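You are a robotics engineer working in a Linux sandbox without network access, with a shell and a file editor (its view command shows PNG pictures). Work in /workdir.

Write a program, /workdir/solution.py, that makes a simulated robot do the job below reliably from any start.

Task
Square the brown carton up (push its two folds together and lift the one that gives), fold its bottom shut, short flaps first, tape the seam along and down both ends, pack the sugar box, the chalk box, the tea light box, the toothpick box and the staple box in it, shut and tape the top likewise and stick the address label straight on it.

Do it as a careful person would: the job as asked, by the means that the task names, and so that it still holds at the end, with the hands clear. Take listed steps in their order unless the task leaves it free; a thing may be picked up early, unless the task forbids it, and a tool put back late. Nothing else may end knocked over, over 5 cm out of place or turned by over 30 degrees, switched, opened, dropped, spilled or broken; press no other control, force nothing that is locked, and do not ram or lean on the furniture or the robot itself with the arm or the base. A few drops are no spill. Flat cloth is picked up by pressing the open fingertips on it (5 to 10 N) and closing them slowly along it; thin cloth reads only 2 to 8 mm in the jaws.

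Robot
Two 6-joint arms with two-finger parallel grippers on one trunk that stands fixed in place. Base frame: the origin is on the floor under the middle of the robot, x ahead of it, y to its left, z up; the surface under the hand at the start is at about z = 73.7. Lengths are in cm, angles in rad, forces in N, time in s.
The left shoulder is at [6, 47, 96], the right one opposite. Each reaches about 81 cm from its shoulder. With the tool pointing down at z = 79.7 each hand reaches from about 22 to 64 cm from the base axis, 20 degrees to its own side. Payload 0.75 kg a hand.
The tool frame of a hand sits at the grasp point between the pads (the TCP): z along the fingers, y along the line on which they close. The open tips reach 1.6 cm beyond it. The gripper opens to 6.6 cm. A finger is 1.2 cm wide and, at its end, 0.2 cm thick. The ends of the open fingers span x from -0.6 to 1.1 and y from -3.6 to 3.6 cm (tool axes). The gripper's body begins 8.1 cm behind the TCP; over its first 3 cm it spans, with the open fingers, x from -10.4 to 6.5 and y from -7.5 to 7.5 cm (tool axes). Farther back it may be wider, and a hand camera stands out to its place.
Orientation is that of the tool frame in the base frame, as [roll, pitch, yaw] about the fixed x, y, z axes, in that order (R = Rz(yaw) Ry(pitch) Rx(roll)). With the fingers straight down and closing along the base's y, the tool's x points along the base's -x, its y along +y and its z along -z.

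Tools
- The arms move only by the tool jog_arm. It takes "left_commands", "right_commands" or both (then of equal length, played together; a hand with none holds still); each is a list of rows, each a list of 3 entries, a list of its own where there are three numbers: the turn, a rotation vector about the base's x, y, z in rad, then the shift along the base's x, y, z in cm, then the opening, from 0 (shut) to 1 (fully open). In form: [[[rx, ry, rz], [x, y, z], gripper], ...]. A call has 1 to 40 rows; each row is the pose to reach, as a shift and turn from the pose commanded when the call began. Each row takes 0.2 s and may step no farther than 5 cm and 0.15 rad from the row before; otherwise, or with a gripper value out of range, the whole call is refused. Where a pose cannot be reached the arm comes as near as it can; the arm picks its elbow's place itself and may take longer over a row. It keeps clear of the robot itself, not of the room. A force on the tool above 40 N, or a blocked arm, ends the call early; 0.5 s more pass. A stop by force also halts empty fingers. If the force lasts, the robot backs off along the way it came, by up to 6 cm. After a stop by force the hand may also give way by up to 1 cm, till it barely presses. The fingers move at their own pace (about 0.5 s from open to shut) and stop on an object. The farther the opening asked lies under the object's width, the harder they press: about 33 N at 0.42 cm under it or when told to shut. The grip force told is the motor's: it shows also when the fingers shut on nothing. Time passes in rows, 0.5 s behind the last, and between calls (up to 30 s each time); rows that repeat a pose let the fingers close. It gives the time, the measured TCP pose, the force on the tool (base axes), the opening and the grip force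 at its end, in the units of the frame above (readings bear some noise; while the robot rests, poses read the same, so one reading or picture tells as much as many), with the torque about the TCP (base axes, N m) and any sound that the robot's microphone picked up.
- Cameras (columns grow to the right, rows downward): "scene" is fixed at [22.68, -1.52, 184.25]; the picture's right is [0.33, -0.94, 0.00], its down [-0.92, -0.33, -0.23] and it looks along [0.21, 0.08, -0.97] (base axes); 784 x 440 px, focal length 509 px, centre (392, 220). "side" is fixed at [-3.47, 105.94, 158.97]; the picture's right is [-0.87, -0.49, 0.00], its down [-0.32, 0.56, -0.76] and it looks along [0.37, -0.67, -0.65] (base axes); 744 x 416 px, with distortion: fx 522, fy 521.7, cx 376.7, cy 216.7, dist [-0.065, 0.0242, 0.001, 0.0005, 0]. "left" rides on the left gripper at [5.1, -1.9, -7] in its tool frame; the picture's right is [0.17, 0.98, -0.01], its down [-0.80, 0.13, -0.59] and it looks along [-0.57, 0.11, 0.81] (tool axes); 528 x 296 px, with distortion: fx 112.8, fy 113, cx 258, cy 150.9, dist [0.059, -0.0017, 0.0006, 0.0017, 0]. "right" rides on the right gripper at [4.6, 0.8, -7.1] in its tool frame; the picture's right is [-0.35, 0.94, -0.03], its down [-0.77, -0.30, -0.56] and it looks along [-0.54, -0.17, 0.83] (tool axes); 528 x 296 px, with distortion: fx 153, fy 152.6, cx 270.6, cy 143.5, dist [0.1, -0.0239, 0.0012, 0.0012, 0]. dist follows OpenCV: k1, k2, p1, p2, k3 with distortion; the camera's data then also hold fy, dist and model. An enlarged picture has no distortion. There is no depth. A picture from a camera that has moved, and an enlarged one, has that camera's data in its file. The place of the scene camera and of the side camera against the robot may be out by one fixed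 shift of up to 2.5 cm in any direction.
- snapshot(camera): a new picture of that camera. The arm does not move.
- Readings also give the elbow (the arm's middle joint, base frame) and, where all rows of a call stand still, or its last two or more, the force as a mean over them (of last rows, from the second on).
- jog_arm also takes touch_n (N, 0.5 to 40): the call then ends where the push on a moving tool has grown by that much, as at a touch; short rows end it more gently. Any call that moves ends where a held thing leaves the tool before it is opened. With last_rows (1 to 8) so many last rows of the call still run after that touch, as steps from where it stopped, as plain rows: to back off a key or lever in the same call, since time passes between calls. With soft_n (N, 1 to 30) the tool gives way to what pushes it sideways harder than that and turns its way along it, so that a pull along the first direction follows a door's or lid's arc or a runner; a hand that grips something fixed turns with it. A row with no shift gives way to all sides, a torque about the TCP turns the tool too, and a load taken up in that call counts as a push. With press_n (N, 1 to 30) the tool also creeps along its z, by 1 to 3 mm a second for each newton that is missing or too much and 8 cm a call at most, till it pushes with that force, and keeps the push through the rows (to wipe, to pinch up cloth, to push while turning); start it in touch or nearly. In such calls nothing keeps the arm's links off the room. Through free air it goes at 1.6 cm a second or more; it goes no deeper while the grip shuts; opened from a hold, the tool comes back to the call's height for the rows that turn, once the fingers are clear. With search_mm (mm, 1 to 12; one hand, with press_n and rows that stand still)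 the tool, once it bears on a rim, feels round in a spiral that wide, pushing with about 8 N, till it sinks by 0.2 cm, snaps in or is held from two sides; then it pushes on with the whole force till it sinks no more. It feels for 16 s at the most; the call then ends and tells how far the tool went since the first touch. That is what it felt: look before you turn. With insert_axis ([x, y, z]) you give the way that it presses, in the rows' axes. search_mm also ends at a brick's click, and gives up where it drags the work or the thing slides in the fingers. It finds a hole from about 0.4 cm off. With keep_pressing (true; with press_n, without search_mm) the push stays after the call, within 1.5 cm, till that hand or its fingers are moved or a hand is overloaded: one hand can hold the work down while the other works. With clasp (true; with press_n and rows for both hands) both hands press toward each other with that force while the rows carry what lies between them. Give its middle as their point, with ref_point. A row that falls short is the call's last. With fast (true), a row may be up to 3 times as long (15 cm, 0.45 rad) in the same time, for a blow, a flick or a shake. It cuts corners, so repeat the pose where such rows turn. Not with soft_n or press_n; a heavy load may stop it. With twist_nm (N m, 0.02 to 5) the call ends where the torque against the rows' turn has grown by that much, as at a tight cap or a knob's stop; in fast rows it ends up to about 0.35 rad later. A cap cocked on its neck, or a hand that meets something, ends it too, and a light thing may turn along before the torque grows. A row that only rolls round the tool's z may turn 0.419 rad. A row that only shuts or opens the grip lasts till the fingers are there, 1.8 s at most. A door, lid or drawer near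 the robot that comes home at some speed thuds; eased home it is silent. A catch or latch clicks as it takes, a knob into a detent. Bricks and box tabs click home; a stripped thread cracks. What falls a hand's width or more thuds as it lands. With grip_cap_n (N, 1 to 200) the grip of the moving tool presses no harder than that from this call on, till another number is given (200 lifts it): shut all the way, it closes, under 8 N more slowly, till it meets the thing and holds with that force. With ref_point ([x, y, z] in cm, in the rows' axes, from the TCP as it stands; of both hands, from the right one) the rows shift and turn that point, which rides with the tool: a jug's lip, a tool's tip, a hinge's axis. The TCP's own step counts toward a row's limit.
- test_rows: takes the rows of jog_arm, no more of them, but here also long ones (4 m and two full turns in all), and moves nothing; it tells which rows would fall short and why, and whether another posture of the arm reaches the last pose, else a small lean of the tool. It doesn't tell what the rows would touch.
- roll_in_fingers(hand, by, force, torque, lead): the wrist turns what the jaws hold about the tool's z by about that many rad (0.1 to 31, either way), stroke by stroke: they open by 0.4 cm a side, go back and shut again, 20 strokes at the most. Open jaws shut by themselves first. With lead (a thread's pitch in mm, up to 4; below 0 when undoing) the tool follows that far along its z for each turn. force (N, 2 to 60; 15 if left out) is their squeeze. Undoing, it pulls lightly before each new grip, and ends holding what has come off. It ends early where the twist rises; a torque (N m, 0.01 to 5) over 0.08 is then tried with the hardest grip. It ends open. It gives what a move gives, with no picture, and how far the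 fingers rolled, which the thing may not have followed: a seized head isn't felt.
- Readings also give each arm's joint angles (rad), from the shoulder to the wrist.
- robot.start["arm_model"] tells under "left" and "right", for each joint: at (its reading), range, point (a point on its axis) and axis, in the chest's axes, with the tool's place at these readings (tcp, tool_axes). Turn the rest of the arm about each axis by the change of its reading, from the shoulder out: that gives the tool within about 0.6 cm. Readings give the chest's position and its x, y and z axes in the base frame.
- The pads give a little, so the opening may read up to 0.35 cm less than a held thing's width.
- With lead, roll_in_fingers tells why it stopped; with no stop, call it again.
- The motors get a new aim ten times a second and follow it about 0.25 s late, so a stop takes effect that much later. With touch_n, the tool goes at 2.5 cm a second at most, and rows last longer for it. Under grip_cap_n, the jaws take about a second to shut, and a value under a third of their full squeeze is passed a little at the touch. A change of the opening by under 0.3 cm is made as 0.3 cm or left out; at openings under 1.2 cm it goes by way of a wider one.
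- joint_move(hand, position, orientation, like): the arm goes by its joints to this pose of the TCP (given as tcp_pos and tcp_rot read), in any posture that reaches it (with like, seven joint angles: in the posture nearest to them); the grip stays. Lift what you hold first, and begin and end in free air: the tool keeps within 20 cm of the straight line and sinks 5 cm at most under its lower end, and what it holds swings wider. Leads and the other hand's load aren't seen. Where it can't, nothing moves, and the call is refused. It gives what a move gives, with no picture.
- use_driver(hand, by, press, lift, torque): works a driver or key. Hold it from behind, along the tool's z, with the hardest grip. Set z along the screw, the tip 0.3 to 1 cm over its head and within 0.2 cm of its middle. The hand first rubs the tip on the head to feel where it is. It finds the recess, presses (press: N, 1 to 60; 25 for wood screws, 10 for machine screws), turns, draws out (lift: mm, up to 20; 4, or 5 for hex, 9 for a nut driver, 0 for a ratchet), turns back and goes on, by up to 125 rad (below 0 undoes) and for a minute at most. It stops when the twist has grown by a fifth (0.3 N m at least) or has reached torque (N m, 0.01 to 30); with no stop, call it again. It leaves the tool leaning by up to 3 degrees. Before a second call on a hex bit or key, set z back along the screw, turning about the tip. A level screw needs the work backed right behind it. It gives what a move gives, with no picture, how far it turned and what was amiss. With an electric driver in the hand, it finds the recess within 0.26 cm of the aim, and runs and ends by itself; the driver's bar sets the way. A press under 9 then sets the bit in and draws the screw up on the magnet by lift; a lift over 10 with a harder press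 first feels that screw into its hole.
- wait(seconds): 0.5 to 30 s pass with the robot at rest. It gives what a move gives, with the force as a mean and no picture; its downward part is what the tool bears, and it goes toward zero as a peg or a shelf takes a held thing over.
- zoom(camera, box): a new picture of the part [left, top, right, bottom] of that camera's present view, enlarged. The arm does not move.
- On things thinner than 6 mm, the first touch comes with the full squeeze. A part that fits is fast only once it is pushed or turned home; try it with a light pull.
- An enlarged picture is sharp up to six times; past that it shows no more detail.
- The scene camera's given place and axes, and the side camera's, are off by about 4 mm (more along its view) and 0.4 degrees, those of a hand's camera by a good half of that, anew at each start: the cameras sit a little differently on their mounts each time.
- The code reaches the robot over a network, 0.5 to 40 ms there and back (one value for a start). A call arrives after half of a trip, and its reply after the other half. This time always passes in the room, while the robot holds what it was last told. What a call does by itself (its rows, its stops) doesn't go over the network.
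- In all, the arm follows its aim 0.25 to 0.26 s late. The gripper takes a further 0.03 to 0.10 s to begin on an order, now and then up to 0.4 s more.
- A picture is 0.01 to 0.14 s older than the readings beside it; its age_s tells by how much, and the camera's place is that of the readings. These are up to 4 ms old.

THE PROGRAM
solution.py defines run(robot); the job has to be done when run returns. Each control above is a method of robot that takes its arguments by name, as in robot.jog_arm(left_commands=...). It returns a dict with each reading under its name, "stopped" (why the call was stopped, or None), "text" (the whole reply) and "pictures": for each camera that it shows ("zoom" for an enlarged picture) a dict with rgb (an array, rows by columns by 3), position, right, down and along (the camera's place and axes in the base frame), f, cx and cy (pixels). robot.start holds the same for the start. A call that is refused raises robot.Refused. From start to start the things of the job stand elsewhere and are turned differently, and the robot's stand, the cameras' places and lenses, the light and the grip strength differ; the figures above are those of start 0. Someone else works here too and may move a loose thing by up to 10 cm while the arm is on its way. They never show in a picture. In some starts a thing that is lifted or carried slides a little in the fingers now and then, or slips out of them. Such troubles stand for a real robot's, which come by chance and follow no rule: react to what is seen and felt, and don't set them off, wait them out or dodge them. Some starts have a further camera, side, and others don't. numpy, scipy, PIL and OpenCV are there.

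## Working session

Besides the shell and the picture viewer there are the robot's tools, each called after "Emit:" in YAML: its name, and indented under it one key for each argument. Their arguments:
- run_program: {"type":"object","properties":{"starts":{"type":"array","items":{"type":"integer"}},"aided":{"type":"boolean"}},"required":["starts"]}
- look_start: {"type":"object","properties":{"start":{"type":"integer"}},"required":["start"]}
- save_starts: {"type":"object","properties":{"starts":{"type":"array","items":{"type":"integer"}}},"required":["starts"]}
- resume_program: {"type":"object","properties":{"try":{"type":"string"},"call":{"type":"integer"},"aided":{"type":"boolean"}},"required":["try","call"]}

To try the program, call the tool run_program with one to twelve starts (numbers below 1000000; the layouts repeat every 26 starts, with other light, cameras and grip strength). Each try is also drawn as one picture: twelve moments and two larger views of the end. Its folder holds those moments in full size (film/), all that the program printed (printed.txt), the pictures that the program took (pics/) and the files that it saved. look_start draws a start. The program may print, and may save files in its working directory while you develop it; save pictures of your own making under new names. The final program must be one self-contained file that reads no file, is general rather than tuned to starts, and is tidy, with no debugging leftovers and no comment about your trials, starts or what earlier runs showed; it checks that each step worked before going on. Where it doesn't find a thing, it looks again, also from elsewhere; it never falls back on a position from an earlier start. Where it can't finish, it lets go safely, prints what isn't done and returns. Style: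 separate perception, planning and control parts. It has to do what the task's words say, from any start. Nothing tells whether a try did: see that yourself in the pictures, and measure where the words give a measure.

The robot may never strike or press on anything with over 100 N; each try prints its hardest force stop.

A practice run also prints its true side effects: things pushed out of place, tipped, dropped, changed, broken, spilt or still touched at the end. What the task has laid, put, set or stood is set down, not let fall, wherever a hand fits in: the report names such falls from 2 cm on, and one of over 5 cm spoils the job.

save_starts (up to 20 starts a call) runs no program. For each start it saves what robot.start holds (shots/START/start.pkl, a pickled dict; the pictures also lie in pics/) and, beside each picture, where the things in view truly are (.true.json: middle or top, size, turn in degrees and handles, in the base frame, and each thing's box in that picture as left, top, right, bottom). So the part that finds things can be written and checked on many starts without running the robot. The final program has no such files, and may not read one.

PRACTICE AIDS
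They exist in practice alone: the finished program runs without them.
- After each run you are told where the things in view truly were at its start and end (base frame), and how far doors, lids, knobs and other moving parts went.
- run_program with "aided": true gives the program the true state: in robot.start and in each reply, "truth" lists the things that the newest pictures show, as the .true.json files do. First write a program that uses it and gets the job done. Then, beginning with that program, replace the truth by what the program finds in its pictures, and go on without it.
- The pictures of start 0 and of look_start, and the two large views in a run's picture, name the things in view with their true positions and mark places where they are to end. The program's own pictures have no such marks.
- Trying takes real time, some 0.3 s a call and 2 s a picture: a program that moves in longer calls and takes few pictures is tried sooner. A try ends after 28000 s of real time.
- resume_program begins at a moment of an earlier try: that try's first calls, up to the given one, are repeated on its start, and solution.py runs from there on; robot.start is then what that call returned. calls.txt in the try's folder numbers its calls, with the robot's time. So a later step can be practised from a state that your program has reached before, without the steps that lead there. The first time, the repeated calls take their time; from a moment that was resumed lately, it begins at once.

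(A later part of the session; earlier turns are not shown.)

View /workdir/view/a.png

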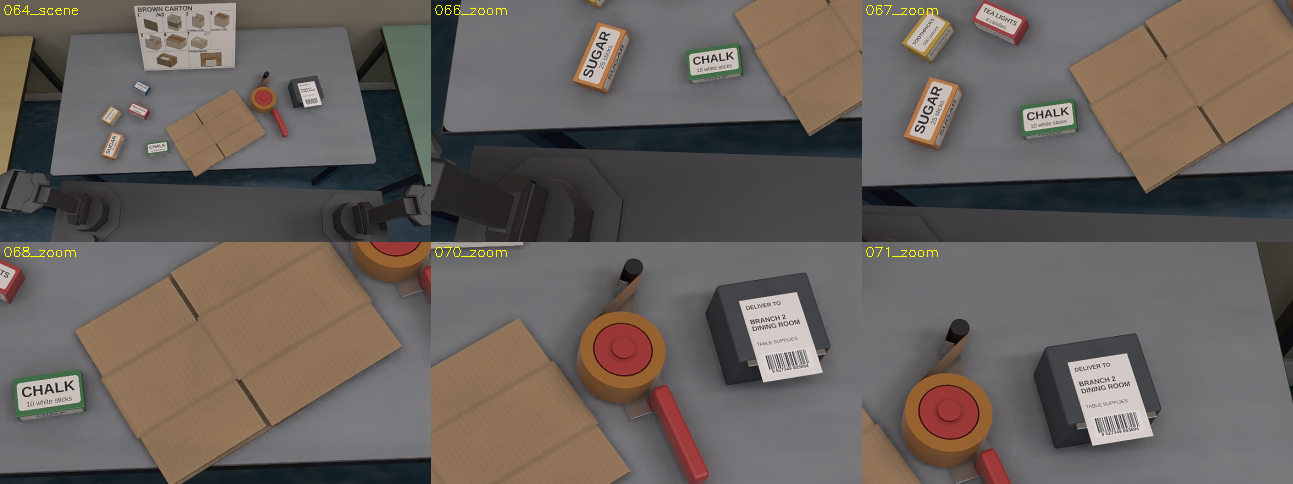

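```bash
cd /workdir && ls && wc -l src/*.py exp/*.py dev/* && cat src/00_head.py src/10_arms.py
```

```text
__pycache__
dev
exp
pics
runs
shots
solution.py
src
start0
view
  116 src/00_head.py
  157 src/10_arms.py
   65 src/15_things.py
  260 src/20_sight.py
    5 src/40_job.py
   22 exp/e1.py
   28 exp/e10.py
   14 exp/e11.py
   25 exp/e12.py
   20 exp/e13.py
   14 exp/e14.py
   10 exp/e15.py
    6 exp/e16.py
   20 exp/e17.py
    3 exp/e18.py
    8 exp/e19.py
   20 exp/e2.py
    9 exp/e20.py
   11 exp/e21.py
    4 exp/e22.py
    6 exp/e23.py
    5 exp/e24.py
    8 exp/e25.py
   12 exp/e26.py
    9 exp/e27.py
   18 exp/e28.py
   13 exp/e29.py
   14 exp/e3.py
   11 exp/e30.py
   16 exp/e31.py
   10 exp/e4.py
   21 exp/e5.py
   21 exp/e6.py
   15 exp/e7.py
   17 exp/e8.py
   25 exp/e9.py
   54 exp/fold.py
   77 exp/gun.py
  127 exp/lib0.py
   67 exp/lib1.py
   17 exp/m1.py
   54 exp/spy.py
   38 exp/sq.py
   40 exp/turn.py
    3 dev/b.sh
   16 dev/calls.py
   49 dev/dry.py
   17 dev/env.py
   26 dev/fitf.py
   32 dev/fith.py
   26 dev/fitj.py
   16 dev/fitk.py
    4 dev/g.sh
   34 dev/geo.py
   15 dev/grid.py
    2 dev/l.sh
   29 dev/layouts.py
   18 dev/mont.py
   21 dev/ov.py
    2 dev/t.sh
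   30 dev/v.py
    3 dev/x.sh
 1855 total
import numpy as np
import cv2
from scipy import ndimage, optimize
from scipy.spatial.transform import Rotation

X, Y, Z = np.eye(3)
HANDS = ("left", "right")


def unit(v):
    v = np.asarray(v, float)
    return v / np.linalg.norm(v, axis=-1, keepdims=True)


def rot(axis, degrees):
    return Rotation.from_rotvec(unit(axis) * np.radians(degrees)).as_matrix()


def rotvec(R):
    return Rotation.from_matrix(R[:3, :3]).as_rotvec()


def pose(p=(0, 0, 0), R=np.eye(3)):
    T = np.eye(4)
    T[:3, :3], T[:3, 3] = R, p
    return T


def inv(T):
    return pose(-T[:3, :3].T @ T[:3, 3], T[:3, :3].T)


def apply(T, points):
    return np.asarray(points, float) @ T[:3, :3].T + T[:3, 3]


def blend(A, B, s):
    turn = Rotation.from_rotvec(s * rotvec(B[:3, :3] @ A[:3, :3].T)).as_matrix()
    return pose(A[:3, 3] + s * (B[:3, 3] - A[:3, 3]), turn @ A[:3, :3])


def tool_axes(fingers, bracket):
    """Tool orientation from the way the fingers point and the side on which the camera bracket stands out."""
    z = unit(fingers)
    x = -unit(np.asarray(bracket, float) - z * np.dot(z, bracket))
    return np.column_stack([x, np.cross(z, x), z])


SHOULDER = {"left": np.array([6.0, 47.0, 96.0]), "right": np.array([6.0, -47.0, 96.0])}
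MIRROR = {"left": np.array([-1, 1, 1, -1, 1, -1]), "right": np.ones(6)}
UPPER_ARM, FOREARM, HAND_LENGTH = np.array([5.955, 0.0, 30.0]), 30.0, 19.97
JOINT_LOW = np.array([-3.054, -1.815, 0.035, -3.054, -1.832, -3.054])
JOINT_HIGH = np.array([3.054, 1.221, 3.106, 3.054, 2.199, 3.054])
FLANGE = np.array([[0.0, 0, 1], [0, 1, 0], [-1, 0, 0]])


def rx(a):
    return np.array([[1, 0, 0], [0, np.cos(a), -np.sin(a)], [0, np.sin(a), np.cos(a)]])


def ry(a):
    return np.array([[np.cos(a), 0, np.sin(a)], [0, 1, 0], [-np.sin(a), 0, np.cos(a)]])


def rz(a):
    return np.array([[np.cos(a), -np.sin(a), 0], [np.sin(a), np.cos(a), 0], [0, 0, 1]])


def forward(hand, q):
    """Tool pose, elbow and wrist for six joint angles (signs as on the right arm)."""
    elbow = SHOULDER[hand] + rz(q[0]) @ ry(q[1]) @ UPPER_ARM
    R = rz(q[0]) @ ry(q[1] + q[2] - np.pi / 2)
    wrist = elbow + R[:, 0] * FOREARM
    R = R @ rx(q[3]) @ ry(q[4]) @ rx(q[5])
    return pose(wrist + R[:, 0] * HAND_LENGTH, R @ FLANGE), elbow, wrist


def inverse(hand, T, near=None):
    """Elbow-up joint angles for a tool pose, nearest to a posture; None where it is too far."""
    d = T[:3, 3] - T[:3, 2] * HAND_LENGTH - SHOULDER[hand]
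    span, upper = np.linalg.norm(d), np.linalg.norm(UPPER_ARM)
    if not 5 < span < upper + FOREARM:
        return None
    rise = np.arctan2(d[2], np.hypot(d[0], d[1]))
    at_shoulder = np.arccos((upper ** 2 + span ** 2 - FOREARM ** 2) / (2 * upper * span))
    at_wrist = np.arccos((FOREARM ** 2 + span ** 2 - upper ** 2) / (2 * FOREARM * span))
    q0, q1 = np.arctan2(d[1], d[0]), np.arctan2(UPPER_ARM[2], UPPER_ARM[0]) - rise - at_shoulder
    pitch = at_wrist - rise
    W = (rz(q0) @ ry(pitch)).T @ T[:3, :3] @ FLANGE.T
    q3, q4, q5 = np.arctan2(W[1, 0], -W[2, 0]), np.arccos(np.clip(W[0, 0], -1, 1)), np.arctan2(W[0, 1], W[0, 2])
    q = np.array([q0, q1, pitch - q1 + np.pi / 2, q3, q4, q5])
    if near is None:
        return q
    both = np.array([q, q * [1, 1, 1, 1, -1, 1] + [0, 0, 0, np.pi, 0, np.pi]])
    both = near + (both - near + np.pi) % (2 * np.pi) - np.pi
    return both[np.argmin(np.abs(both - near).sum(axis=1))]


def posture_margin(hand, poses, q):
    """The least room, in rad, that the joints keep from their limits and from a straight wrist along a path."""
    least = np.inf
    for T in poses:
        q = inverse(hand, T, q)
        if q is None:
            return -1.0
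        least = min(least, np.min(q - JOINT_LOW), np.min(JOINT_HIGH - q), abs(q[4]) - 0.1, q[2] - 0.35)
    return least


def best_posture(hand, poses):
    """Of the two wrist postures at a path's start, the margin and joints of the one that follows it better."""
    q = inverse(hand, poses[0])
    if q is None:
        return -1.0, None
    flipped = (q * [1, 1, 1, 1, -1, 1] + [0, 0, 0, np.pi, 0, np.pi] + np.pi) % (2 * np.pi) - np.pi
    return max(((posture_margin(hand, poses, start), start) for start in (q, flipped)), key=lambda found: found[0])


class Halt(Exception):
    """A step has failed."""


TIP = np.array([0.25, 0.0, 1.6])
FULL_OPENING = 6.6
JOINT_STIFFNESS = np.array([72.0, 360.0, 400.0, 100.0, 150.0, 60.0])  # N m / rad
JOINT_SAG = np.array([0.0, 2.75, 1.9, 10.0, 2.5, 15.0]) * 1e-3  # rad / N m of the arm's own weight
JOINT_DRAG = np.array([2.5, 1.5, 2.0, 2.5, 3.0, 2.0]) * 1e-3  # rad
JOINT_DRAG_UNDER_LOAD = np.array([0.0, 1.6, 1.6, 0.0, 0.0, 0.0]) * 1e-3  # rad / N m


def at(point, R, held=TIP):
    """Tool pose that puts a point of the tool, by default the fingertips, at a place."""
    return pose(np.asarray(point, float) - R @ held, R)


def joint_offsets(hand, q, push, contact, burden):
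    """How far each joint's command has to lead to bear the arm, a burden and a push, and its friction band."""
    T, elbow, wrist = forward(hand, q)
    shoulder, forearm = SHOULDER[hand], rz(q[0]) @ ry(q[1] + q[2] - np.pi / 2)
    axes = np.array([Z, forearm[:, 1], forearm[:, 1], forearm[:, 0], (forearm @ rx(q[3]))[:, 1], T[:3, 2]])
    pivots = np.array([shoulder, shoulder, elbow, wrist, wrist, wrist])

    def torques(point, force, last=5):
        return np.sum(np.cross(point - pivots, force) * axes, axis=1) / 100 * (np.arange(6) <= last)

    own = (torques((shoulder + elbow) / 2, 7.8 * Z, 1) + torques((elbow + wrist) / 2, 6.9 * Z, 2)
           + torques(apply(T, [-1, 0, -12]), 9.8 * Z))
    extra = torques(apply(T, contact), push) + torques(apply(T, burden[1]), burden[0] * Z)
    return JOINT_SAG * own + extra / JOINT_STIFFNESS, JOINT_DRAG + JOINT_DRAG_UNDER_LOAD * np.abs(own + extra)


class Arms:
    """Moves the hands to absolute poses, allowing for the sag, friction and softness of the joints."""

    def __init__(self, robot):
        self.robot, self.reading = robot, robot.start
        self.aim, self.sent, self.drag, self.push = {}, {}, {}, {}
        self.trim = {hand: np.zeros(6) for hand in HANDS}
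        self.burden = {hand: (0.0, TIP) for hand in HANDS}
        self.contact = {hand: TIP for hand in HANDS}
        self.gap = {hand: FULL_OPENING for hand in HANDS}
        for hand in HANDS:
            self.restart(hand, self.pose(hand))

    def restart(self, hand, T):
        self.aim[hand], self.sent[hand] = T.copy(), T.copy()
        self.drag[hand], self.push[hand] = np.zeros(6), np.zeros(3)

    def call(self, control, **arguments):
        self.reading = getattr(self.robot, control)(**arguments)

    def pose(self, hand):
        return pose(self.reading[hand + "_tcp_pos"], Rotation.from_euler("xyz", self.reading[hand + "_tcp_rot"]).as_matrix())

    def tip(self, hand):
        return apply(self.pose(hand), TIP)

    def joints(self, hand):
        return np.delete(self.reading[hand + "_joint angles"], 2) * MIRROR[hand]

    def opening(self, hand):
        return self.reading[hand + "_opening"]

    def swing(self, hand, T, then=()):
        """Goes by the joints, through free air, into the posture that best suits the poses to come."""
        q = best_posture(hand, [T, *then])[1]
        if q is None:
            raise Halt(f"the {hand} hand cannot reach {T[:3, 3].round()}")
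        self.call("joint_move", hand=hand, position=T[:3, 3].tolist(),
                  orientation=Rotation.from_matrix(T[:3, :3]).as_euler("xyz").tolist(),
                  like=np.insert(q * MIRROR[hand], 2, 0).tolist())
        self.restart(hand, T)
        self.trim[hand] = np.zeros(6)

    def commands(self, hand, path, pushes):
        """The poses to command so that the hand follows a path and pushes with the given forces."""
        poses, before = [], inverse(hand, self.aim[hand], self.joints(hand))
        for T, push in zip(path, pushes):
            q = inverse(hand, T, before)
            if q is None:
                raise Halt(f"the {hand} hand cannot reach {T[:3, 3].round()}")
            lead, band = joint_offsets(hand, q, push, self.contact[hand], self.burden[hand])
            self.drag[hand] = np.clip(self.drag[hand] + 2 * (q - before), -band, band)
            poses.append(forward(hand, q + lead + self.drag[hand] + self.trim[hand])[0])
            before = q
        return poses

    def move(self, left=None, right=None, gap=None, push=None, speed=15.0, turn=32.0, hold=0, **options):
        """Moves the hands together through a pose or a list of poses each. True if the robot stopped the call.

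        gap gives new finger openings in cm, push the forces that the fingertips build up on the way, both by hand.
        """
        gap, push = gap or {}, push or {}
        goals = {hand: [T] if isinstance(T, np.ndarray) else list(T) for hand, T in zip(HANDS, (left, right)) if T is not None}
        legs = max(map(len, goals.values()), default=1)
        for hand in (*gap, *push):
            goals.setdefault(hand, [self.aim[hand]] * legs)
        self.gap.update(gap)
        ramp = max([np.linalg.norm(push[hand] - self.push[hand]) / 3 for hand in push], default=0) / legs
        paths = {hand: [self.aim[hand]] for hand in goals}
        for leg in range(legs):
            ends = {hand: (paths[hand][-1], goals[hand][leg]) for hand in goals}
            rows = int(np.ceil(max(1, ramp, *(travel_time(A, B, speed, turn) / 0.2 - 1e-6 for A, B in ends.values()))))
            for hand, (A, B) in ends.items():
                paths[hand] += [blend(A, B, (row + 1) / rows) for row in range(rows)]
        plans = {}
        for hand, path in paths.items():
            pushes = list(np.linspace(self.push[hand], push.get(hand, self.push[hand]), len(path)))
            plans[hand] = (path[1:] + path[-1:] * hold, pushes[1:] + pushes[-1:] * hold)
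        return self.play(plans, options)

    def play(self, plans, options):
        for first in range(0, max(len(path) for path, _ in plans.values()), 40):
            rows = {}
            for hand, (path, pushes) in plans.items():
                path, pushes, origin = path[first:first + 40], pushes[first:first + 40], self.sent[hand]
                poses = self.commands(hand, path, pushes)
                rows[hand + "_commands"] = [[rotvec(T[:3, :3] @ origin[:3, :3].T).tolist(), (T[:3, 3] - origin[:3, 3]).tolist(),
                                             float(np.clip(self.gap[hand] / FULL_OPENING, 0, 1))] for T in poses]
                self.aim[hand], self.sent[hand], self.push[hand] = path[-1], poses[-1], pushes[-1]
            self.call("jog_arm", **rows, **options)
            short = "out of reach" in self.reading["text"]
            if self.reading["stopped"] or short:
                for hand in plans:
                    self.restart(hand, self.pose(hand))
                if short:
                    raise Halt("an arm fell short of its pose")
                return True
        return False

    def go(self, hand, goal=None, gap=None, push=None, **options):
        """move for one hand."""
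        return self.move(**{hand: self.aim[hand] if goal is None else goal}, gap=None if gap is None else {hand: gap},
                         push=None if push is None else {hand: np.asarray(push, float)}, **options)

    def shift(self, hand, by, **options):
        return self.go(hand, pose(by) @ self.aim[hand], **options)

    def settle(self, *hands, within=0.2, tries=3):
        """Corrects the commands of hands in free air till they read what is aimed at."""
        for _ in range(tries):
            off = [hand for hand in hands if np.linalg.norm(self.tip(hand) - apply(self.aim[hand], TIP)) > within]
            if not off:
                return
            for hand in off:
                q = self.joints(hand)
                error = inverse(hand, self.aim[hand], q) - inverse(hand, self.pose(hand), q)
                self.trim[hand] = self.trim[hand] + 0.8 * error
            self.move(**{hand: self.aim[hand] for hand in off})


def travel_time(A, B, speed, turn):
    return max(np.linalg.norm(B[:3, 3] - A[:3, 3]) / speed, np.degrees(np.linalg.norm(rotvec(B[:3, :3] @ A[:3, :3].T))) / turn)
```

```bash
cd /workdir && cat src/15_things.py src/20_sight.py src/40_job.py
```

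```text
def cos(degrees):
    return np.cos(np.radians(degrees))


def sin(degrees):
    return np.sin(np.radians(degrees))


def place(x, y, z, yaw):
    return pose([x, y, z], rz(np.radians(yaw)))


def heading(direction):
    return np.degrees(np.arctan2(direction[1], direction[0]))


def wrap(degrees, period=360):
    return (degrees + period / 2) % period - period / 2


def block(x, y, z):
    """Corners of a block; a single number stands for a span from minus to plus that number."""
    x, y, z = (span if np.ndim(span) else (-span, span) for span in (x, y, z))
    return np.array([[a, b, c] for a in x for b in y for c in z], float)


def drum(centre, radius, z):
    return np.array([[centre[0] + radius * cos(a), centre[1] + radius * sin(a), c] for a in range(0, 360, 15) for c in z])


# Boxes have their frame in their middle, x along their length.
BOXES = {"sugar box": ((10.5, 5.0, 3.6), "orange"), "tea light box": ((8.2, 4.2, 3.4), "red"),
         "toothpick box": ((7.0, 4.8, 3.4), "yellow"), "chalk box": ((8.8, 5.2, 2.2), "green"),
         "staple box": ((6.6, 4.0, 2.6), "blue")}

# The tape gun has its frame in the handle's middle, x toward the roller and z away from the side plate.
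GUN_HEIGHT, ROLLER, ROLLER_RADIUS = 2.9, np.array([23.55, -3.35, 0.0]), 1.15
GUN_HANDLE, GUN_ROLL = block(6.0, 1.1, 1.6), drum((14.1, 2.75), 5.25, (-2.4, 2.4))
GUN_HUB, GUN_ROLLER = drum((14.1, 2.75), 3.6, (2.4,)), drum(ROLLER, ROLLER_RADIUS, (-2.6, 2.6))
GUN_PLATE = np.array([[5, -1.2, -2.8], [5, 3, -2.8], [14, 4, -2.8], [23.5, -2.3, -2.8], [23.5, -4.3, -2.8]])

# The label's frame is in its middle, x from its free end into the feeder.
LABEL, LABEL_HEIGHT, FEEDER = block(5.7, 3.8, 0.0), 7.55, block((-2.6, 7.7), 6.3, (-7.5, -0.1))

# The carton's frame is in its middle, y along the seam and z toward the flaps that are being worked on.
HALF_WIDTH, HALF_LENGTH, LONG_HINGE, SHORT_HINGE, FLAP, BOARD = 7.5, 10.5, 5.05, 4.65, 7.6, 0.4
LID = LONG_HINGE + BOARD / 2
FLAT_CARTON = block(12.5, 18.0, (0.0, 1.0))


def box_corners(name):
    return block(*np.array(BOXES[name][0]) / 2)


def carton_panels(upper=(0, 0, 0, 0), lower=True, shear=0.0):
    """Walls and flaps of the opened carton. upper: how far the flaps at +x, +y, -x and -y are folded in, in degrees."""
    panels = []
    for side, angle in enumerate(upper):
        out, half, hinge = (HALF_LENGTH, HALF_WIDTH, SHORT_HINGE) if side % 2 else (HALF_WIDTH, HALF_LENGTH, LONG_HINGE)
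        wall = block((out, out + BOARD), half + BOARD / 2, (-hinge - FLAP * lower, hinge))
        flap = apply(pose([out, 0, hinge], ry(-np.radians(angle))), block((0, BOARD), half - 0.3, (0, FLAP)))
        panels += [panel @ rz(side * np.pi / 2).T @ [[cos(shear), sin(shear), 0], [0, 1, 0], [0, 0, 1]] for panel in (wall, flap)]
    return panels


def ramp(values, low, high):
    return np.clip((values - low) / (high - low), 0, 1).astype(np.float32)


class Camera:
    def __init__(self, picture, shift):
        self.position = np.asarray(picture["position"]) + shift
        self.axes = np.array([picture["right"], picture["down"], picture["along"]])
        self.focal, self.centre = picture["f"], np.array([picture["cx"], picture["cy"]]) - 0.5

    def project(self, points):
        seen = (np.asarray(points) - self.position) @ self.axes.T
        return self.centre + self.focal * seen[..., :2] / np.maximum(seen[..., 2:], 1)

    def on_level(self, pixels, z):
        """The points at a height that show at these pixels."""
        rays = (np.asarray(pixels) - self.centre) / self.focal @ self.axes[:2] + self.axes[2]
        return self.position + rays * (z - self.position[2]) / rays[..., 2:]


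class View(Camera):
    """A picture with its camera, each pixel graded by how much it looks like each colour of the workplace."""

    def __init__(self, picture, shift=np.zeros(3), grey=None):
        super().__init__(picture, shift)
        self.rgb = cv2.GaussianBlur(picture["rgb"].astype(np.float32), (0, 0), 0.7)
        self.shape = self.rgb.shape[:2]
        self.grey = self.table_grey() if grey is None else grey
        hue, depth, light = cv2.split(cv2.cvtColor(self.rgb / self.grey, cv2.COLOR_RGB2HSV))

        def tint(low, high, least):
            return ramp(np.abs(wrap(hue - (low + high) / 2)), (high - low) / 2 + 3, (high - low) / 2 - 1) \
                * ramp(depth, least - 0.06, least + 0.06) * ramp(light, 0.2, 0.35)

        pale = ramp(depth, 0.29, 0.19)
        self.light = light
        self.colour = {"red": tint(-14, 14, 0.38), "orange": tint(17, 34, 0.54), "yellow": tint(36, 58, 0.48),
                       "green": tint(85, 160, 0.26), "blue": tint(200, 240, 0.3), "brown": tint(19, 44, 0.25),
                       "white": pale * ramp(light, 1.2, 1.45), "dark": ramp(depth, 0.35, 0.25) * ramp(light, 0.75, 0.6),
                       "table": pale * ramp(light, 0.6, 0.78) * ramp(light, 1.45, 1.2)}

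    def table_grey(self):
        """The colour of the table top, which fills most of the space in front of the robot."""
        pixels = self.rgb[self.paint([block((30, 70), 52, (74, 74))]) > 0]
        light = pixels.mean(axis=1)
        grey = np.median(pixels[(light >= np.percentile(light, 40)) & (light <= np.percentile(light, 80))], axis=0)
        for _ in range(2):
            share = pixels / grey
            grey = np.median(pixels[(np.ptp(share, axis=1) < 0.2) & (np.abs(share.mean(axis=1) - 1) < 0.3)], axis=0)
        return grey

    def paint(self, solids):
        """The pixels that convex solids cover."""
        mask = np.zeros(self.shape, np.uint8)
        for solid in solids:
            cv2.fillConvexPoly(mask, cv2.convexHull(np.round(self.project(solid) * 16).astype(np.int32)), 1, shift=4)
        return mask

    def share(self, grades, solids):
        return cv2.mean(grades, self.paint(solids))[0]

    def total(self, grades, solids):
        mask = self.paint(solids)
        return cv2.mean(grades, mask)[0] * cv2.countNonZero(mask)

    def plan(self, grades, z):
        """The grades as seen straight from above, on the cells of the table plan."""
        pixels = self.project(np.dstack([PLAN, np.full(PLAN.shape[:2], z)])).astype(np.float32)
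        return cv2.remap(grades, pixels[..., 0], pixels[..., 1], cv2.INTER_LINEAR)


CELL = 0.25
PLAN = np.dstack(np.meshgrid(np.arange(10, 90, CELL), np.arange(-80, 80, CELL)))


def outline_mask(solids, origin=PLAN[0, 0], shape=PLAN.shape[:2]):
    """The cells of a plan that convex solids cover."""
    mask = np.zeros(shape, np.uint8)
    for solid in solids:
        cv2.fillConvexPoly(mask, cv2.convexHull(np.round((solid[:, :2] - origin) / CELL * 16).astype(np.int32)), 1, shift=4)
    return mask


def stencil(solids, yaw):
    """The turned outline of solids round the middle cell of a small plan."""
    cells = int(np.linalg.norm(np.vstack(solids)[:, :2], axis=1).max() / CELL) + 2
    turned = [solid @ rz(np.radians(yaw)).T for solid in solids]
    return outline_mask(turned, -cells * CELL, (2 * cells + 1,) * 2).astype(np.float32)


def coverage(plan, solids, yaw):
    """For each cell, the mean of a plan under the solids if they stood there."""
    kernel = stencil(solids, yaw)
    return cv2.filter2D(plan, -1, kernel / kernel.sum(), borderType=cv2.BORDER_CONSTANT)


def search(parts, yaws):
    """The match, place and yaw at which all parts of a thing, each a plan of its colour and solids, match best."""
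    found = []
    for yaw in yaws:
        match = np.prod([np.maximum(coverage(plan, solids, yaw), 0) for plan, solids in parts], axis=0)
        cell = np.unravel_index(match.argmax(), match.shape)
        found.append((match[cell] ** (1 / len(parts)), *PLAN[cell], yaw))
    return max(found)


def climb(score, start, steps, rounds=2):
    """The numbers near the start that give the highest score."""
    best, steps = np.array(start, float), np.array(steps, float)
    for lap in range(rounds):
        simplex = np.vstack([np.zeros(len(best)), np.eye(len(best)) * (-0.5) ** lap])
        best = best + steps * optimize.minimize(lambda u: -score(*(best + u * steps)), simplex[0], method="Nelder-Mead",
                                                options={"initial_simplex": simplex, "xatol": 0.03, "fatol": np.inf}).x
    return best


def moved(T, solids):
    return [apply(T, solid) for solid in solids]


def rim(x, y, width):
    """Four strips along the inside of a rectangle's edge."""
    return [block((s * x, s * (x - width)), y, 0) for s in (1, -1)] + [block(x, (s * y, s * (y - width)), 0) for s in (1, -1)]


def spot_box(view, name, table, top):
    """The rough pose of a box on the part of the plan marked in top: a white panel in a frame of the box's colour."""
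    (length, width, height), colour = BOXES[name]
    own, white = (view.plan(view.colour[kind], table + height) * top for kind in (colour, "white"))
    match, x, y, yaw = search([(own, rim(length / 2, width / 2, 0.5)), (white, [block(length / 2 - 0.8, width / 2 - 0.8, 0)]),
                               (1 - np.maximum(own, white), rim(length / 2 + 2, width / 2 + 2, 1))], range(0, 180, 10))
    return place(x, y, table + height / 2, yaw) if match > 0.42 else None


def fit_box(view, name, guess):
    own = view.colour[BOXES[name][1]]
    grades, corners = 2 * own + 1.5 * view.colour["white"] + view.colour["dark"] - 1, box_corners(name)

    def T(x, y, yaw):
        return pose(guess[:3, 3] + [x, y, 0], rz(np.radians(yaw)) @ guess[:3, :3])

    found = T(*climb(lambda *p: view.total(grades, [apply(T(*p), corners)]), [0, 0, 0], [0.6, 0.6, 6]))
    return found if view.share(own, [apply(found, corners)]) > 0.15 and view.share(grades, [apply(found, corners)]) > 0.2 else None


def spot_flat_carton(view, table):
    plan = view.plan(view.colour["brown"] * (1 - view.colour["orange"]) * ramp(view.light, 0.6, 0.8), table + 1)
    match, x, y, yaw = search([(plan, [FLAT_CARTON]), (1 - plan, rim(15, 20.5, 2))], range(-90, 90, 5))
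    return place(x, y, table, yaw) if match > 0.7 else None


def fit_flat_carton(view, guess):
    """The flat carton's pose, with the height that its size in the picture gives."""
    grades, ray = 2 * view.colour["brown"] - view.colour["orange"] - 1, unit(guess[:3, 3] - view.position)

    def T(x, y, yaw, farther):
        return pose(farther * ray) @ guess @ place(x, y, 0, yaw)

    return T(*climb(lambda *p: view.total(grades, [apply(T(*p), FLAT_CARTON)]), [0, 0, 0, 0], [0.7, 0.7, 3, 2], 3))


def spot_gun(view, table):
    red, orange = (view.plan(view.colour[kind], table + 5) for kind in ("red", "orange"))
    match, x, y, yaw = search([(red, [GUN_HANDLE]), (red, [GUN_HUB]), (np.maximum(red, orange), [GUN_ROLL])], range(-180, 180, 6))
    return place(x, y, table + GUN_HEIGHT, yaw) if match > 0.6 else None


def gun_match(view):
    """A function that tells how well the picture shows the tape gun at a pose."""
    red = 2 * view.colour["red"] + view.colour["dark"] - 1
    roll = red + 2 * np.maximum(view.colour["orange"], view.colour["yellow"])
    return lambda T: 2 * view.total(red, [apply(T, GUN_HANDLE)]) + view.total(roll, [apply(T, GUN_ROLL)])


def fit_lying_gun(view, guess):
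    match, middle = gun_match(view), pose([9, 0, 0])

    def T(x, y, yaw):
        return guess @ middle @ place(x, y, 0, yaw) @ inv(middle)

    found = T(*climb(lambda *p: match(T(*p)), [0, 0, 0], [0.6, 0.6, 4]))
    return found if view.share(view.colour["red"], moved(found, [GUN_HANDLE, GUN_HUB])) > 0.6 else None


def spot_label(view, table):
    white, dark = (view.plan(view.colour[kind], table + LABEL_HEIGHT) for kind in ("white", "dark"))
    beside = [block((-2, 7), (4.3 * s, 5.8 * s), 0) for s in (1, -1)] + [block((6.2, 7.3), 5, 0)]
    match, x, y, yaw = search([(white, [LABEL]), (dark, beside)], range(-84, 90, 6))
    return place(x, y, table + LABEL_HEIGHT, yaw) if match > 0.55 else None


def fit_label(view, guess):
    grades = 2 * view.colour["white"] - 0.7
    return guess @ place(*np.insert(climb(lambda x, y, yaw: view.total(grades, [apply(guess @ place(x, y, 0, yaw), LABEL)]),
                                          [0, 0, 0], [0.6, 0.6, 4]), 2, 0))


def spot_table(view, table):
    """The cells of the plan that lie on the table top, and those of them on which nothing shows."""
    bare = cv2.morphologyEx((view.plan(view.colour["table"] * (view.light > 0.75), table) > 0.5).astype(np.uint8),
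                            cv2.MORPH_OPEN, np.ones((7, 7))) * (PLAN[..., 0] > 18)
    parts = ndimage.label(bare)[0]
    main = parts == np.bincount(parts[parts > 0]).argmax()
    return outline_mask([PLAN[main]]), bare


FINGER_ENDS = np.vstack([block((-0.6, 1.1), 0.25, (1.6, 1.6)), block((-1.7, 1.9), 1.3, (-2, -2))])


def find_fingertips(view, T, within):
    """Where the shut fingertips of a hand that reads this pose show, as a level shift from where they should."""
    tip = apply(T, TIP)
    expected = view.project(tip)
    way, scale = unit(view.project(tip + T[:3, 2]) - expected), view.focal / np.linalg.norm(tip - view.position)

    def end(mask):
        pixels = np.argwhere(mask)[:, ::-1]
        pixels = pixels[np.linalg.norm(pixels - expected, axis=1) < (within + 1) * scale]
        if len(pixels) < 20:
            return np.full(3, np.nan)
        return view.on_level(pixels[pixels @ way > (pixels @ way).max() - 0.5 * scale].mean(axis=0), tip[2])

    dark = cv2.morphologyEx((view.colour["dark"] > 0.5).astype(np.uint8), cv2.MORPH_OPEN, np.ones((3, 3)))
    parts = ndimage.label(dark)[0]
    hand = np.bincount(parts[view.paint([apply(T, block(3, 5, (-12, -3)))]) > 0], minlength=2)[1:].argmax() + 1
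    shift = end(parts == hand) - end(view.paint([apply(T, FINGER_ENDS)]))
    return shift if np.linalg.norm(shift) < within else None


class Sight:
    """Takes pictures with the scene camera."""

    def __init__(self, robot):
        self.robot, self.picture, self.shift = robot, robot.start["pictures"]["scene"], np.zeros(3)
        self.grey = View(self.picture).grey

    def camera(self):
        return Camera(self.picture, self.shift)

    def look(self, points, margin=5.0, detail=0.12):
        """A view of the points with a margin round them, with so many cm to a pixel at most, pieced together if need be."""
        camera, size = self.camera(), np.array(self.picture["rgb"].shape[1::-1])
        points = np.vstack(points)
        per_cm, pixels = camera.focal / np.linalg.norm(points.mean(axis=0) - camera.position), camera.project(points)
        low = np.clip(pixels.min(axis=0) - margin * per_cm, 0, size - 20)
        high = np.clip(pixels.max(axis=0) + margin * per_cm, low + 20, size)
        scale = np.clip(max(1 / (per_cm * detail), np.min(size / (high - low + 5))), 1, 6)
        tile, extent = np.round(size / scale), tuple(np.ceil((high - low) * scale).astype(int).tolist())
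        centre = (camera.centre + 0.5 - low) * scale
        whole = dict(self.picture, rgb=np.zeros((*extent[::-1], 3), np.uint8), f=camera.focal * scale, cx=centre[0], cy=centre[1])
        counts = np.ceil((high - low) / (tile - 3)).astype(int)
        for index in np.ndindex(*counts):
            corner = np.clip(np.round(low + (high - low) * (np.array(index) + 0.5) / counts - tile / 2), 0, size - tile)
            part = self.robot.zoom(camera="scene", box=[int(edge) for edge in (*corner, *(corner + tile))])["pictures"]["zoom"]
            k = whole["f"] / part["f"]
            onto = [[k, 0, whole["cx"] - 0.5 - k * (part["cx"] - 0.5)], [0, k, whole["cy"] - 0.5 - k * (part["cy"] - 0.5)]]
            cv2.warpAffine(np.ascontiguousarray(part["rgb"]), np.array(onto), extent, whole["rgb"], borderMode=cv2.BORDER_TRANSPARENT)
        return View(whole, self.shift, self.grey)


class Job:
    def __init__(self, robot):
        self.robot, self.arms, self.sight = robot, Arms(robot), Sight(robot)
```

```bash
cd /workdir && for f in exp/spy.py exp/m1.py dev/b.sh dev/g.sh dev/v.py dev/env.py; do echo "#### $f"; cat $f; done; ls runs | tail -5; ls runs/073_start21 shots | head -60
```

```text
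#### exp/spy.py

import pickle, os, glob, traceback, sys, time
from PIL import Image
np.set_printoptions(precision=1, suppress=True, linewidth=160)
LOG=open('log.txt','a'); FAKE=os.getcwd()=='/tmp/dry'
def log(*a): print(*(('%.1f'%x if isinstance(x,float) else x) for x in a),file=LOG,flush=True)
class Spy:
    def __init__(s,robot):
        s.r,s.start,s.Refused,s.n,s.truth,s.k=robot,robot.start,robot.Refused,0,{},0; s.note(robot.start); s.job=None
    def note(s,r): s.fresh={t['name']:t for t in r.get('truth',[])}; s.truth.update(s.fresh)
    def __getattr__(s,name):
        def call(**k):
            r=getattr(s.r,name)(**k); s.n+=1; s.note(r)
            if name in('jog_arm','joint_move','wait'):
                A=s.job.arms; A.reading=r; o=['#%d'%s.n]
                for h in HANDS:
                    if h+'_commands' in k: o+=[h[0],A.tip(h),'e',A.tip(h)-apply(A.aim[h],TIP),'F',np.round(r[h+'_force']).astype(int),'o',r[h+'_opening']]
                log(*o,s.state())
                ex=[l for l in r['text'].split('\n') if not l.startswith(('clock','left_','right_','chest','left joints','right joints','stops so far','stopped in'))]
                if ex or r['stopped']: log('  !%d'%s.n,(r['stopped'] or '')[:90],*ex)
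            return r
        return call
    def state(s):
        c=s.fresh.get('brown carton')
        a={''.join(w[0] for w in n.split()[2:4]):t['now'] for n,t in s.fresh.items() if 'now' in t}
        return '| '+' '.join('%s%.0f'%kv for kv in sorted(a.items()) if abs(kv[1])>1.5 and kv[0] not in('bw','rw'))+(' C%s %d %d'%(np.array(c['centre']),c['yaw'],c['tilt']) if c else '')
def keep(v,name,solids=()):
    SPY.k+=1; im=np.ascontiguousarray((255*(v.rgb/255)**.75).astype('u1'))
    for s in solids: cv2.polylines(im,[cv2.convexHull(np.round(v.project(s)*16).astype(np.int32))],True,(0,255,0),1,cv2.LINE_AA,4)
    Image.fromarray(im).save('v%04d_%s.png'%(SPY.n,name))
_View=View.__init__
def _v(s,picture,shift=np.zeros(3),grey=None):
    _View(s,picture,shift,grey)
    if grey is not None and not FAKE: pickle.dump((picture,shift.copy(),grey,dict(SPY.truth),dict(SPY.fresh),{k:v for k,v in SPY.job.arms.reading.items() if k!='pictures'}),open('p%04d.pkl'%SPY.n,'wb'))
View.__init__=_v
def side(name,p,size=45):
    C=SPY.cams['side']; d=np.asarray(p)-C['position']; z=d@C['along']; u,v=C['cx']+C['f']*d@C['right']/z,C['cy']+C['f']*d@C['down']/z; h=C['f']*size/z/2
    im=SPY.zoom(camera='side',box=[int(max(0,u-h)),int(max(0,v-h)),int(min(744,u+h)),int(min(416,v+h))])['pictures']['zoom']['rgb']; m=(im.shape[1]-520)//2
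    Image.fromarray((255*(im[:,m:m+520]/255)**.7).astype('u1')).save('v%04d_%s.png'%(SPY.n,name))
def ck(name):
    j=SPY.job; strip=lambda o:{k:v for k,v in o.__dict__.items() if k not in('robot','arms','sight','r','job','start','Refused')}
    a=strip(j.arms); a['reading']={k:v for k,v in a['reading'].items() if k!='pictures'}
    pickle.dump((strip(j),a,strip(j.sight),strip(SPY)),open('ck_%d.pkl'%SPY.n,'wb')); log('CK',name,SPY.n,'t=%d'%j.arms.reading['clock'])
def begin(robot,at=None):
    global SPY
    SPY=Spy(robot)
    if at is None:
        SPY.cams={k:{a:b for a,b in v.items() if a!='rgb'} for k,v in robot.start['pictures'].items()}; SPY.t0=dict(SPY.truth); SPY.job=Job(SPY); return SPY.job
    j,a,s=Job.__new__(Job),Arms.__new__(Arms),Sight.__new__(Sight)
    for o,d in zip((j,a,s,SPY),pickle.load(open(glob.glob('/workdir/runs/%s*/ck_%d.pkl'%at)[0],'rb'))): o.__dict__.update(d)
    j.robot=a.robot=s.robot=SPY; j.arms,j.sight,SPY.job=a,s,j; return j
def run(robot):
    try: main(robot)
    except Exception: log('FAIL',[(f.name,f.lineno) for f in traceback.extract_tb(sys.exc_info()[2])][2:8],traceback.format_exc().strip().split("\n")[-1])
#### exp/m1.py
def main(robot):
    j=begin(robot); A,S=j.arms,j.sight; SIDE={'left':1,'right':-1}
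    park=lambda h:A.swing(h,at([10,SIDE[h]*76,106],tool_axes(-Z,SIDE[h]*Y)))
    for h in HANDS: park(h)
    v=S.look(block((22,78),(-72,60),(74,78)),0,0.1); F=fit_flat_carton(v,spot_flat_carton(v,74)); z=F[2,3]; top,bare=spot_table(v,z); E=[]; sol=[apply(F,FLAT_CARTON)]
    for n in BOXES:
        T=fit_box(v,n,spot_box(v,n,z,top)); t=SPY.truth[n]; E.append(t['centre']-T[:3,3]); log(n,E[-1]*10,wrap(heading(T[:3,0])-t['yaw'],180)); sol.append(apply(T,box_corners(n)))
    T=fit_lying_gun(v,spot_gun(v,z)); t=SPY.truth['red tape gun']; log('gun',(t['handles'][0]-T[:3,3])*10,heading(T[:3,0])-t['yaw']); sol+=moved(T,[GUN_HANDLE,GUN_ROLL,GUN_ROLLER,GUN_HUB,GUN_PLATE])
    T=fit_label(v,spot_label(v,z)); t=SPY.truth['address label']; log('label',(t['centre']-T[:3,3])*10,heading(T[:3,0])-t['yaw']); sol+=moved(T,[LABEL,FEEDER])
    i=SPY.truth['brown carton inside']; log('flat',(apply(place(*i['top'],i['yaw']),[7.5,4.45,-7.8])-F[:3,3])*10,heading(F[:3,0])-i['yaw'],SPY.truth['label feeder']['size'])
    keep(v,'all',sol+[np.c_[PLAN[top>0][::1],np.full(top.sum(),z)]]); S.shift=np.mean(E,0)
    for h in HANDS:
        s=SIDE[h]; A.go(h,gap=0)
        for x,y,az,tilt in ((35,25,-30,35),(50,25,-30,35),(50,5,-45,35),(35,0,-60,35),(35,0,0,50),(45,15,-90,50)):
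            T=at([x,s*y,86],rot(Z,s*az)@rot(Y,-tilt)@tool_axes(-Z,X)); A.swing(h,pose(4*Z)@T); A.go(h,T); A.settle(h,within=0.15)
            v=S.look([A.tip(h)],7); e=find_fingertips(v,A.pose(h),3); keep(v,'tip',[apply(A.pose(h),FINGER_ENDS)]); log(h,x,y,az,None if e is None else e[:2]*10)
        park(h)
#### dev/b.sh
#!/bin/bash
# b.sh mainfile : build dev solution from src + spy
cd /workdir; cat src/*.py exp/spy.py "$@" > solution.py; python3 -m py_compile solution.py
#### dev/g.sh
#!/bin/bash
# g.sh [-a] [from [to]] : logs of the last run(s), -a with the calls
cd /workdir; n=${R:-$(ls runs | tail -1 | cut -c1-3)}; a=0; [ "$1" = -a ] && { a=1; shift; }
for d in runs/$n*; do echo $d; awk -v a=$a -v f=${1:-0} -v t=${2:-99999} '/^#/{n=substr($1,2)+0; if(!a) next} n>=f&&n<=t' $d/log.txt | sed -E 's/\[ +/[/g; s/ +\]/]/g; s/\. / /g; s/\.\]/]/g; s/  +/ /g' | cut -c1-${W:-230}; done
#### dev/v.py
#!/usr/bin/env python3
"""v.py [run] pat... : montage of pictures of a run -> view/a.png"""
import sys,glob,os,numpy as np,cv2
from PIL import Image
sys.path.insert(0,os.path.dirname(__file__))
from mont import mont
a=sys.argv[1:]
if os.path.exists("/workdir/view/a.png"): os.remove("/workdir/view/a.png")
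cols=2;sc=1.0;gam=1.0;out='a'
run=sorted(glob.glob('/workdir/runs/*'))[-1]
pats=[]
for x in a:
    if x.startswith('c='): cols=int(x[2:])
    elif x.startswith('s='): sc=float(x[2:])
    elif x.startswith('g='): gam=float(x[2:])
    elif x.startswith('o='): out=x[2:]
    elif x.startswith('r='): run=glob.glob('/workdir/runs/%03d_*'%int(x[2:]))[0]
    else: pats.append((run,x))
ims=[]
for run,p in pats:
    fs=sorted(glob.glob(run+'/'+p+'.png'))+sorted(glob.glob(run+'/'+p+'.jpg')) or sorted(glob.glob(run+'/pics/'+p+'*.png'))
    for f in fs:
        im=np.array(Image.open(f).convert('RGB'))
        if gam!=1: im=(255*(im/255.)**gam).astype(np.uint8)
        if sc!=1: im=cv2.resize(im,None,fx=sc,fy=sc,interpolation=cv2.INTER_AREA if sc<1 else cv2.INTER_CUBIC)
        im=np.ascontiguousarray(im)
        cv2.putText(im,os.path.basename(f)[:-4],(3,14),0,0.45,(255,255,0),1)
        ims.append(im)
if ims: mont(ims,min(cols,len(ims)),'/workdir/view/%s.png'%out)
print(run,len(ims))
#### dev/env.py
import os,sys,glob,pickle,json
sys.path.insert(0,'/workdir/dev'); import geo
from layouts import truth
from PIL import Image
for f in sorted(glob.glob('/workdir/src/*.py')): exec(compile(open(f).read(),f,'exec'))
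np.set_printoptions(precision=2,suppress=True,linewidth=200)
G=globals()
def Hrel(rel,al=3): return inv(pose([al,0,0.3],tool_axes([cos(rel),0,-sin(rel)],-X)))
def loadpic(f):
    p=json.load(open(f[:-4]+'.json')); p['rgb']=np.array(Image.open(f).convert('RGB')); return p
def show(ims,cols=None,s=1):
    from mont import mont
    mont([cv2.resize(i,None,fx=s,fy=s,interpolation=cv2.INTER_AREA) for i in ims],cols or len(ims),'/workdir/view/a.png')
def draw(v,solids,im=None,col=(0,255,0)):
    im=(255*(v.rgb/255)**.75).astype('u1') if im is None else im
    for s in solids: cv2.polylines(im,[cv2.convexHull(np.round(v.project(s)*16).astype(np.int32))],True,col,1,cv2.LINE_AA,4)
    return im
071_start8
072_start8
073_start18
073_start21
073_start8
runs/073_start21:
calls.txt
film
film.png
log.txt
p0006.pkl
pics
printed.txt
solution.py

shots:
0
1
10
11
12
13
14
15
16
17
18
19
2
20
21
22
23
24
25
3
4
5
6
7
8
9
```

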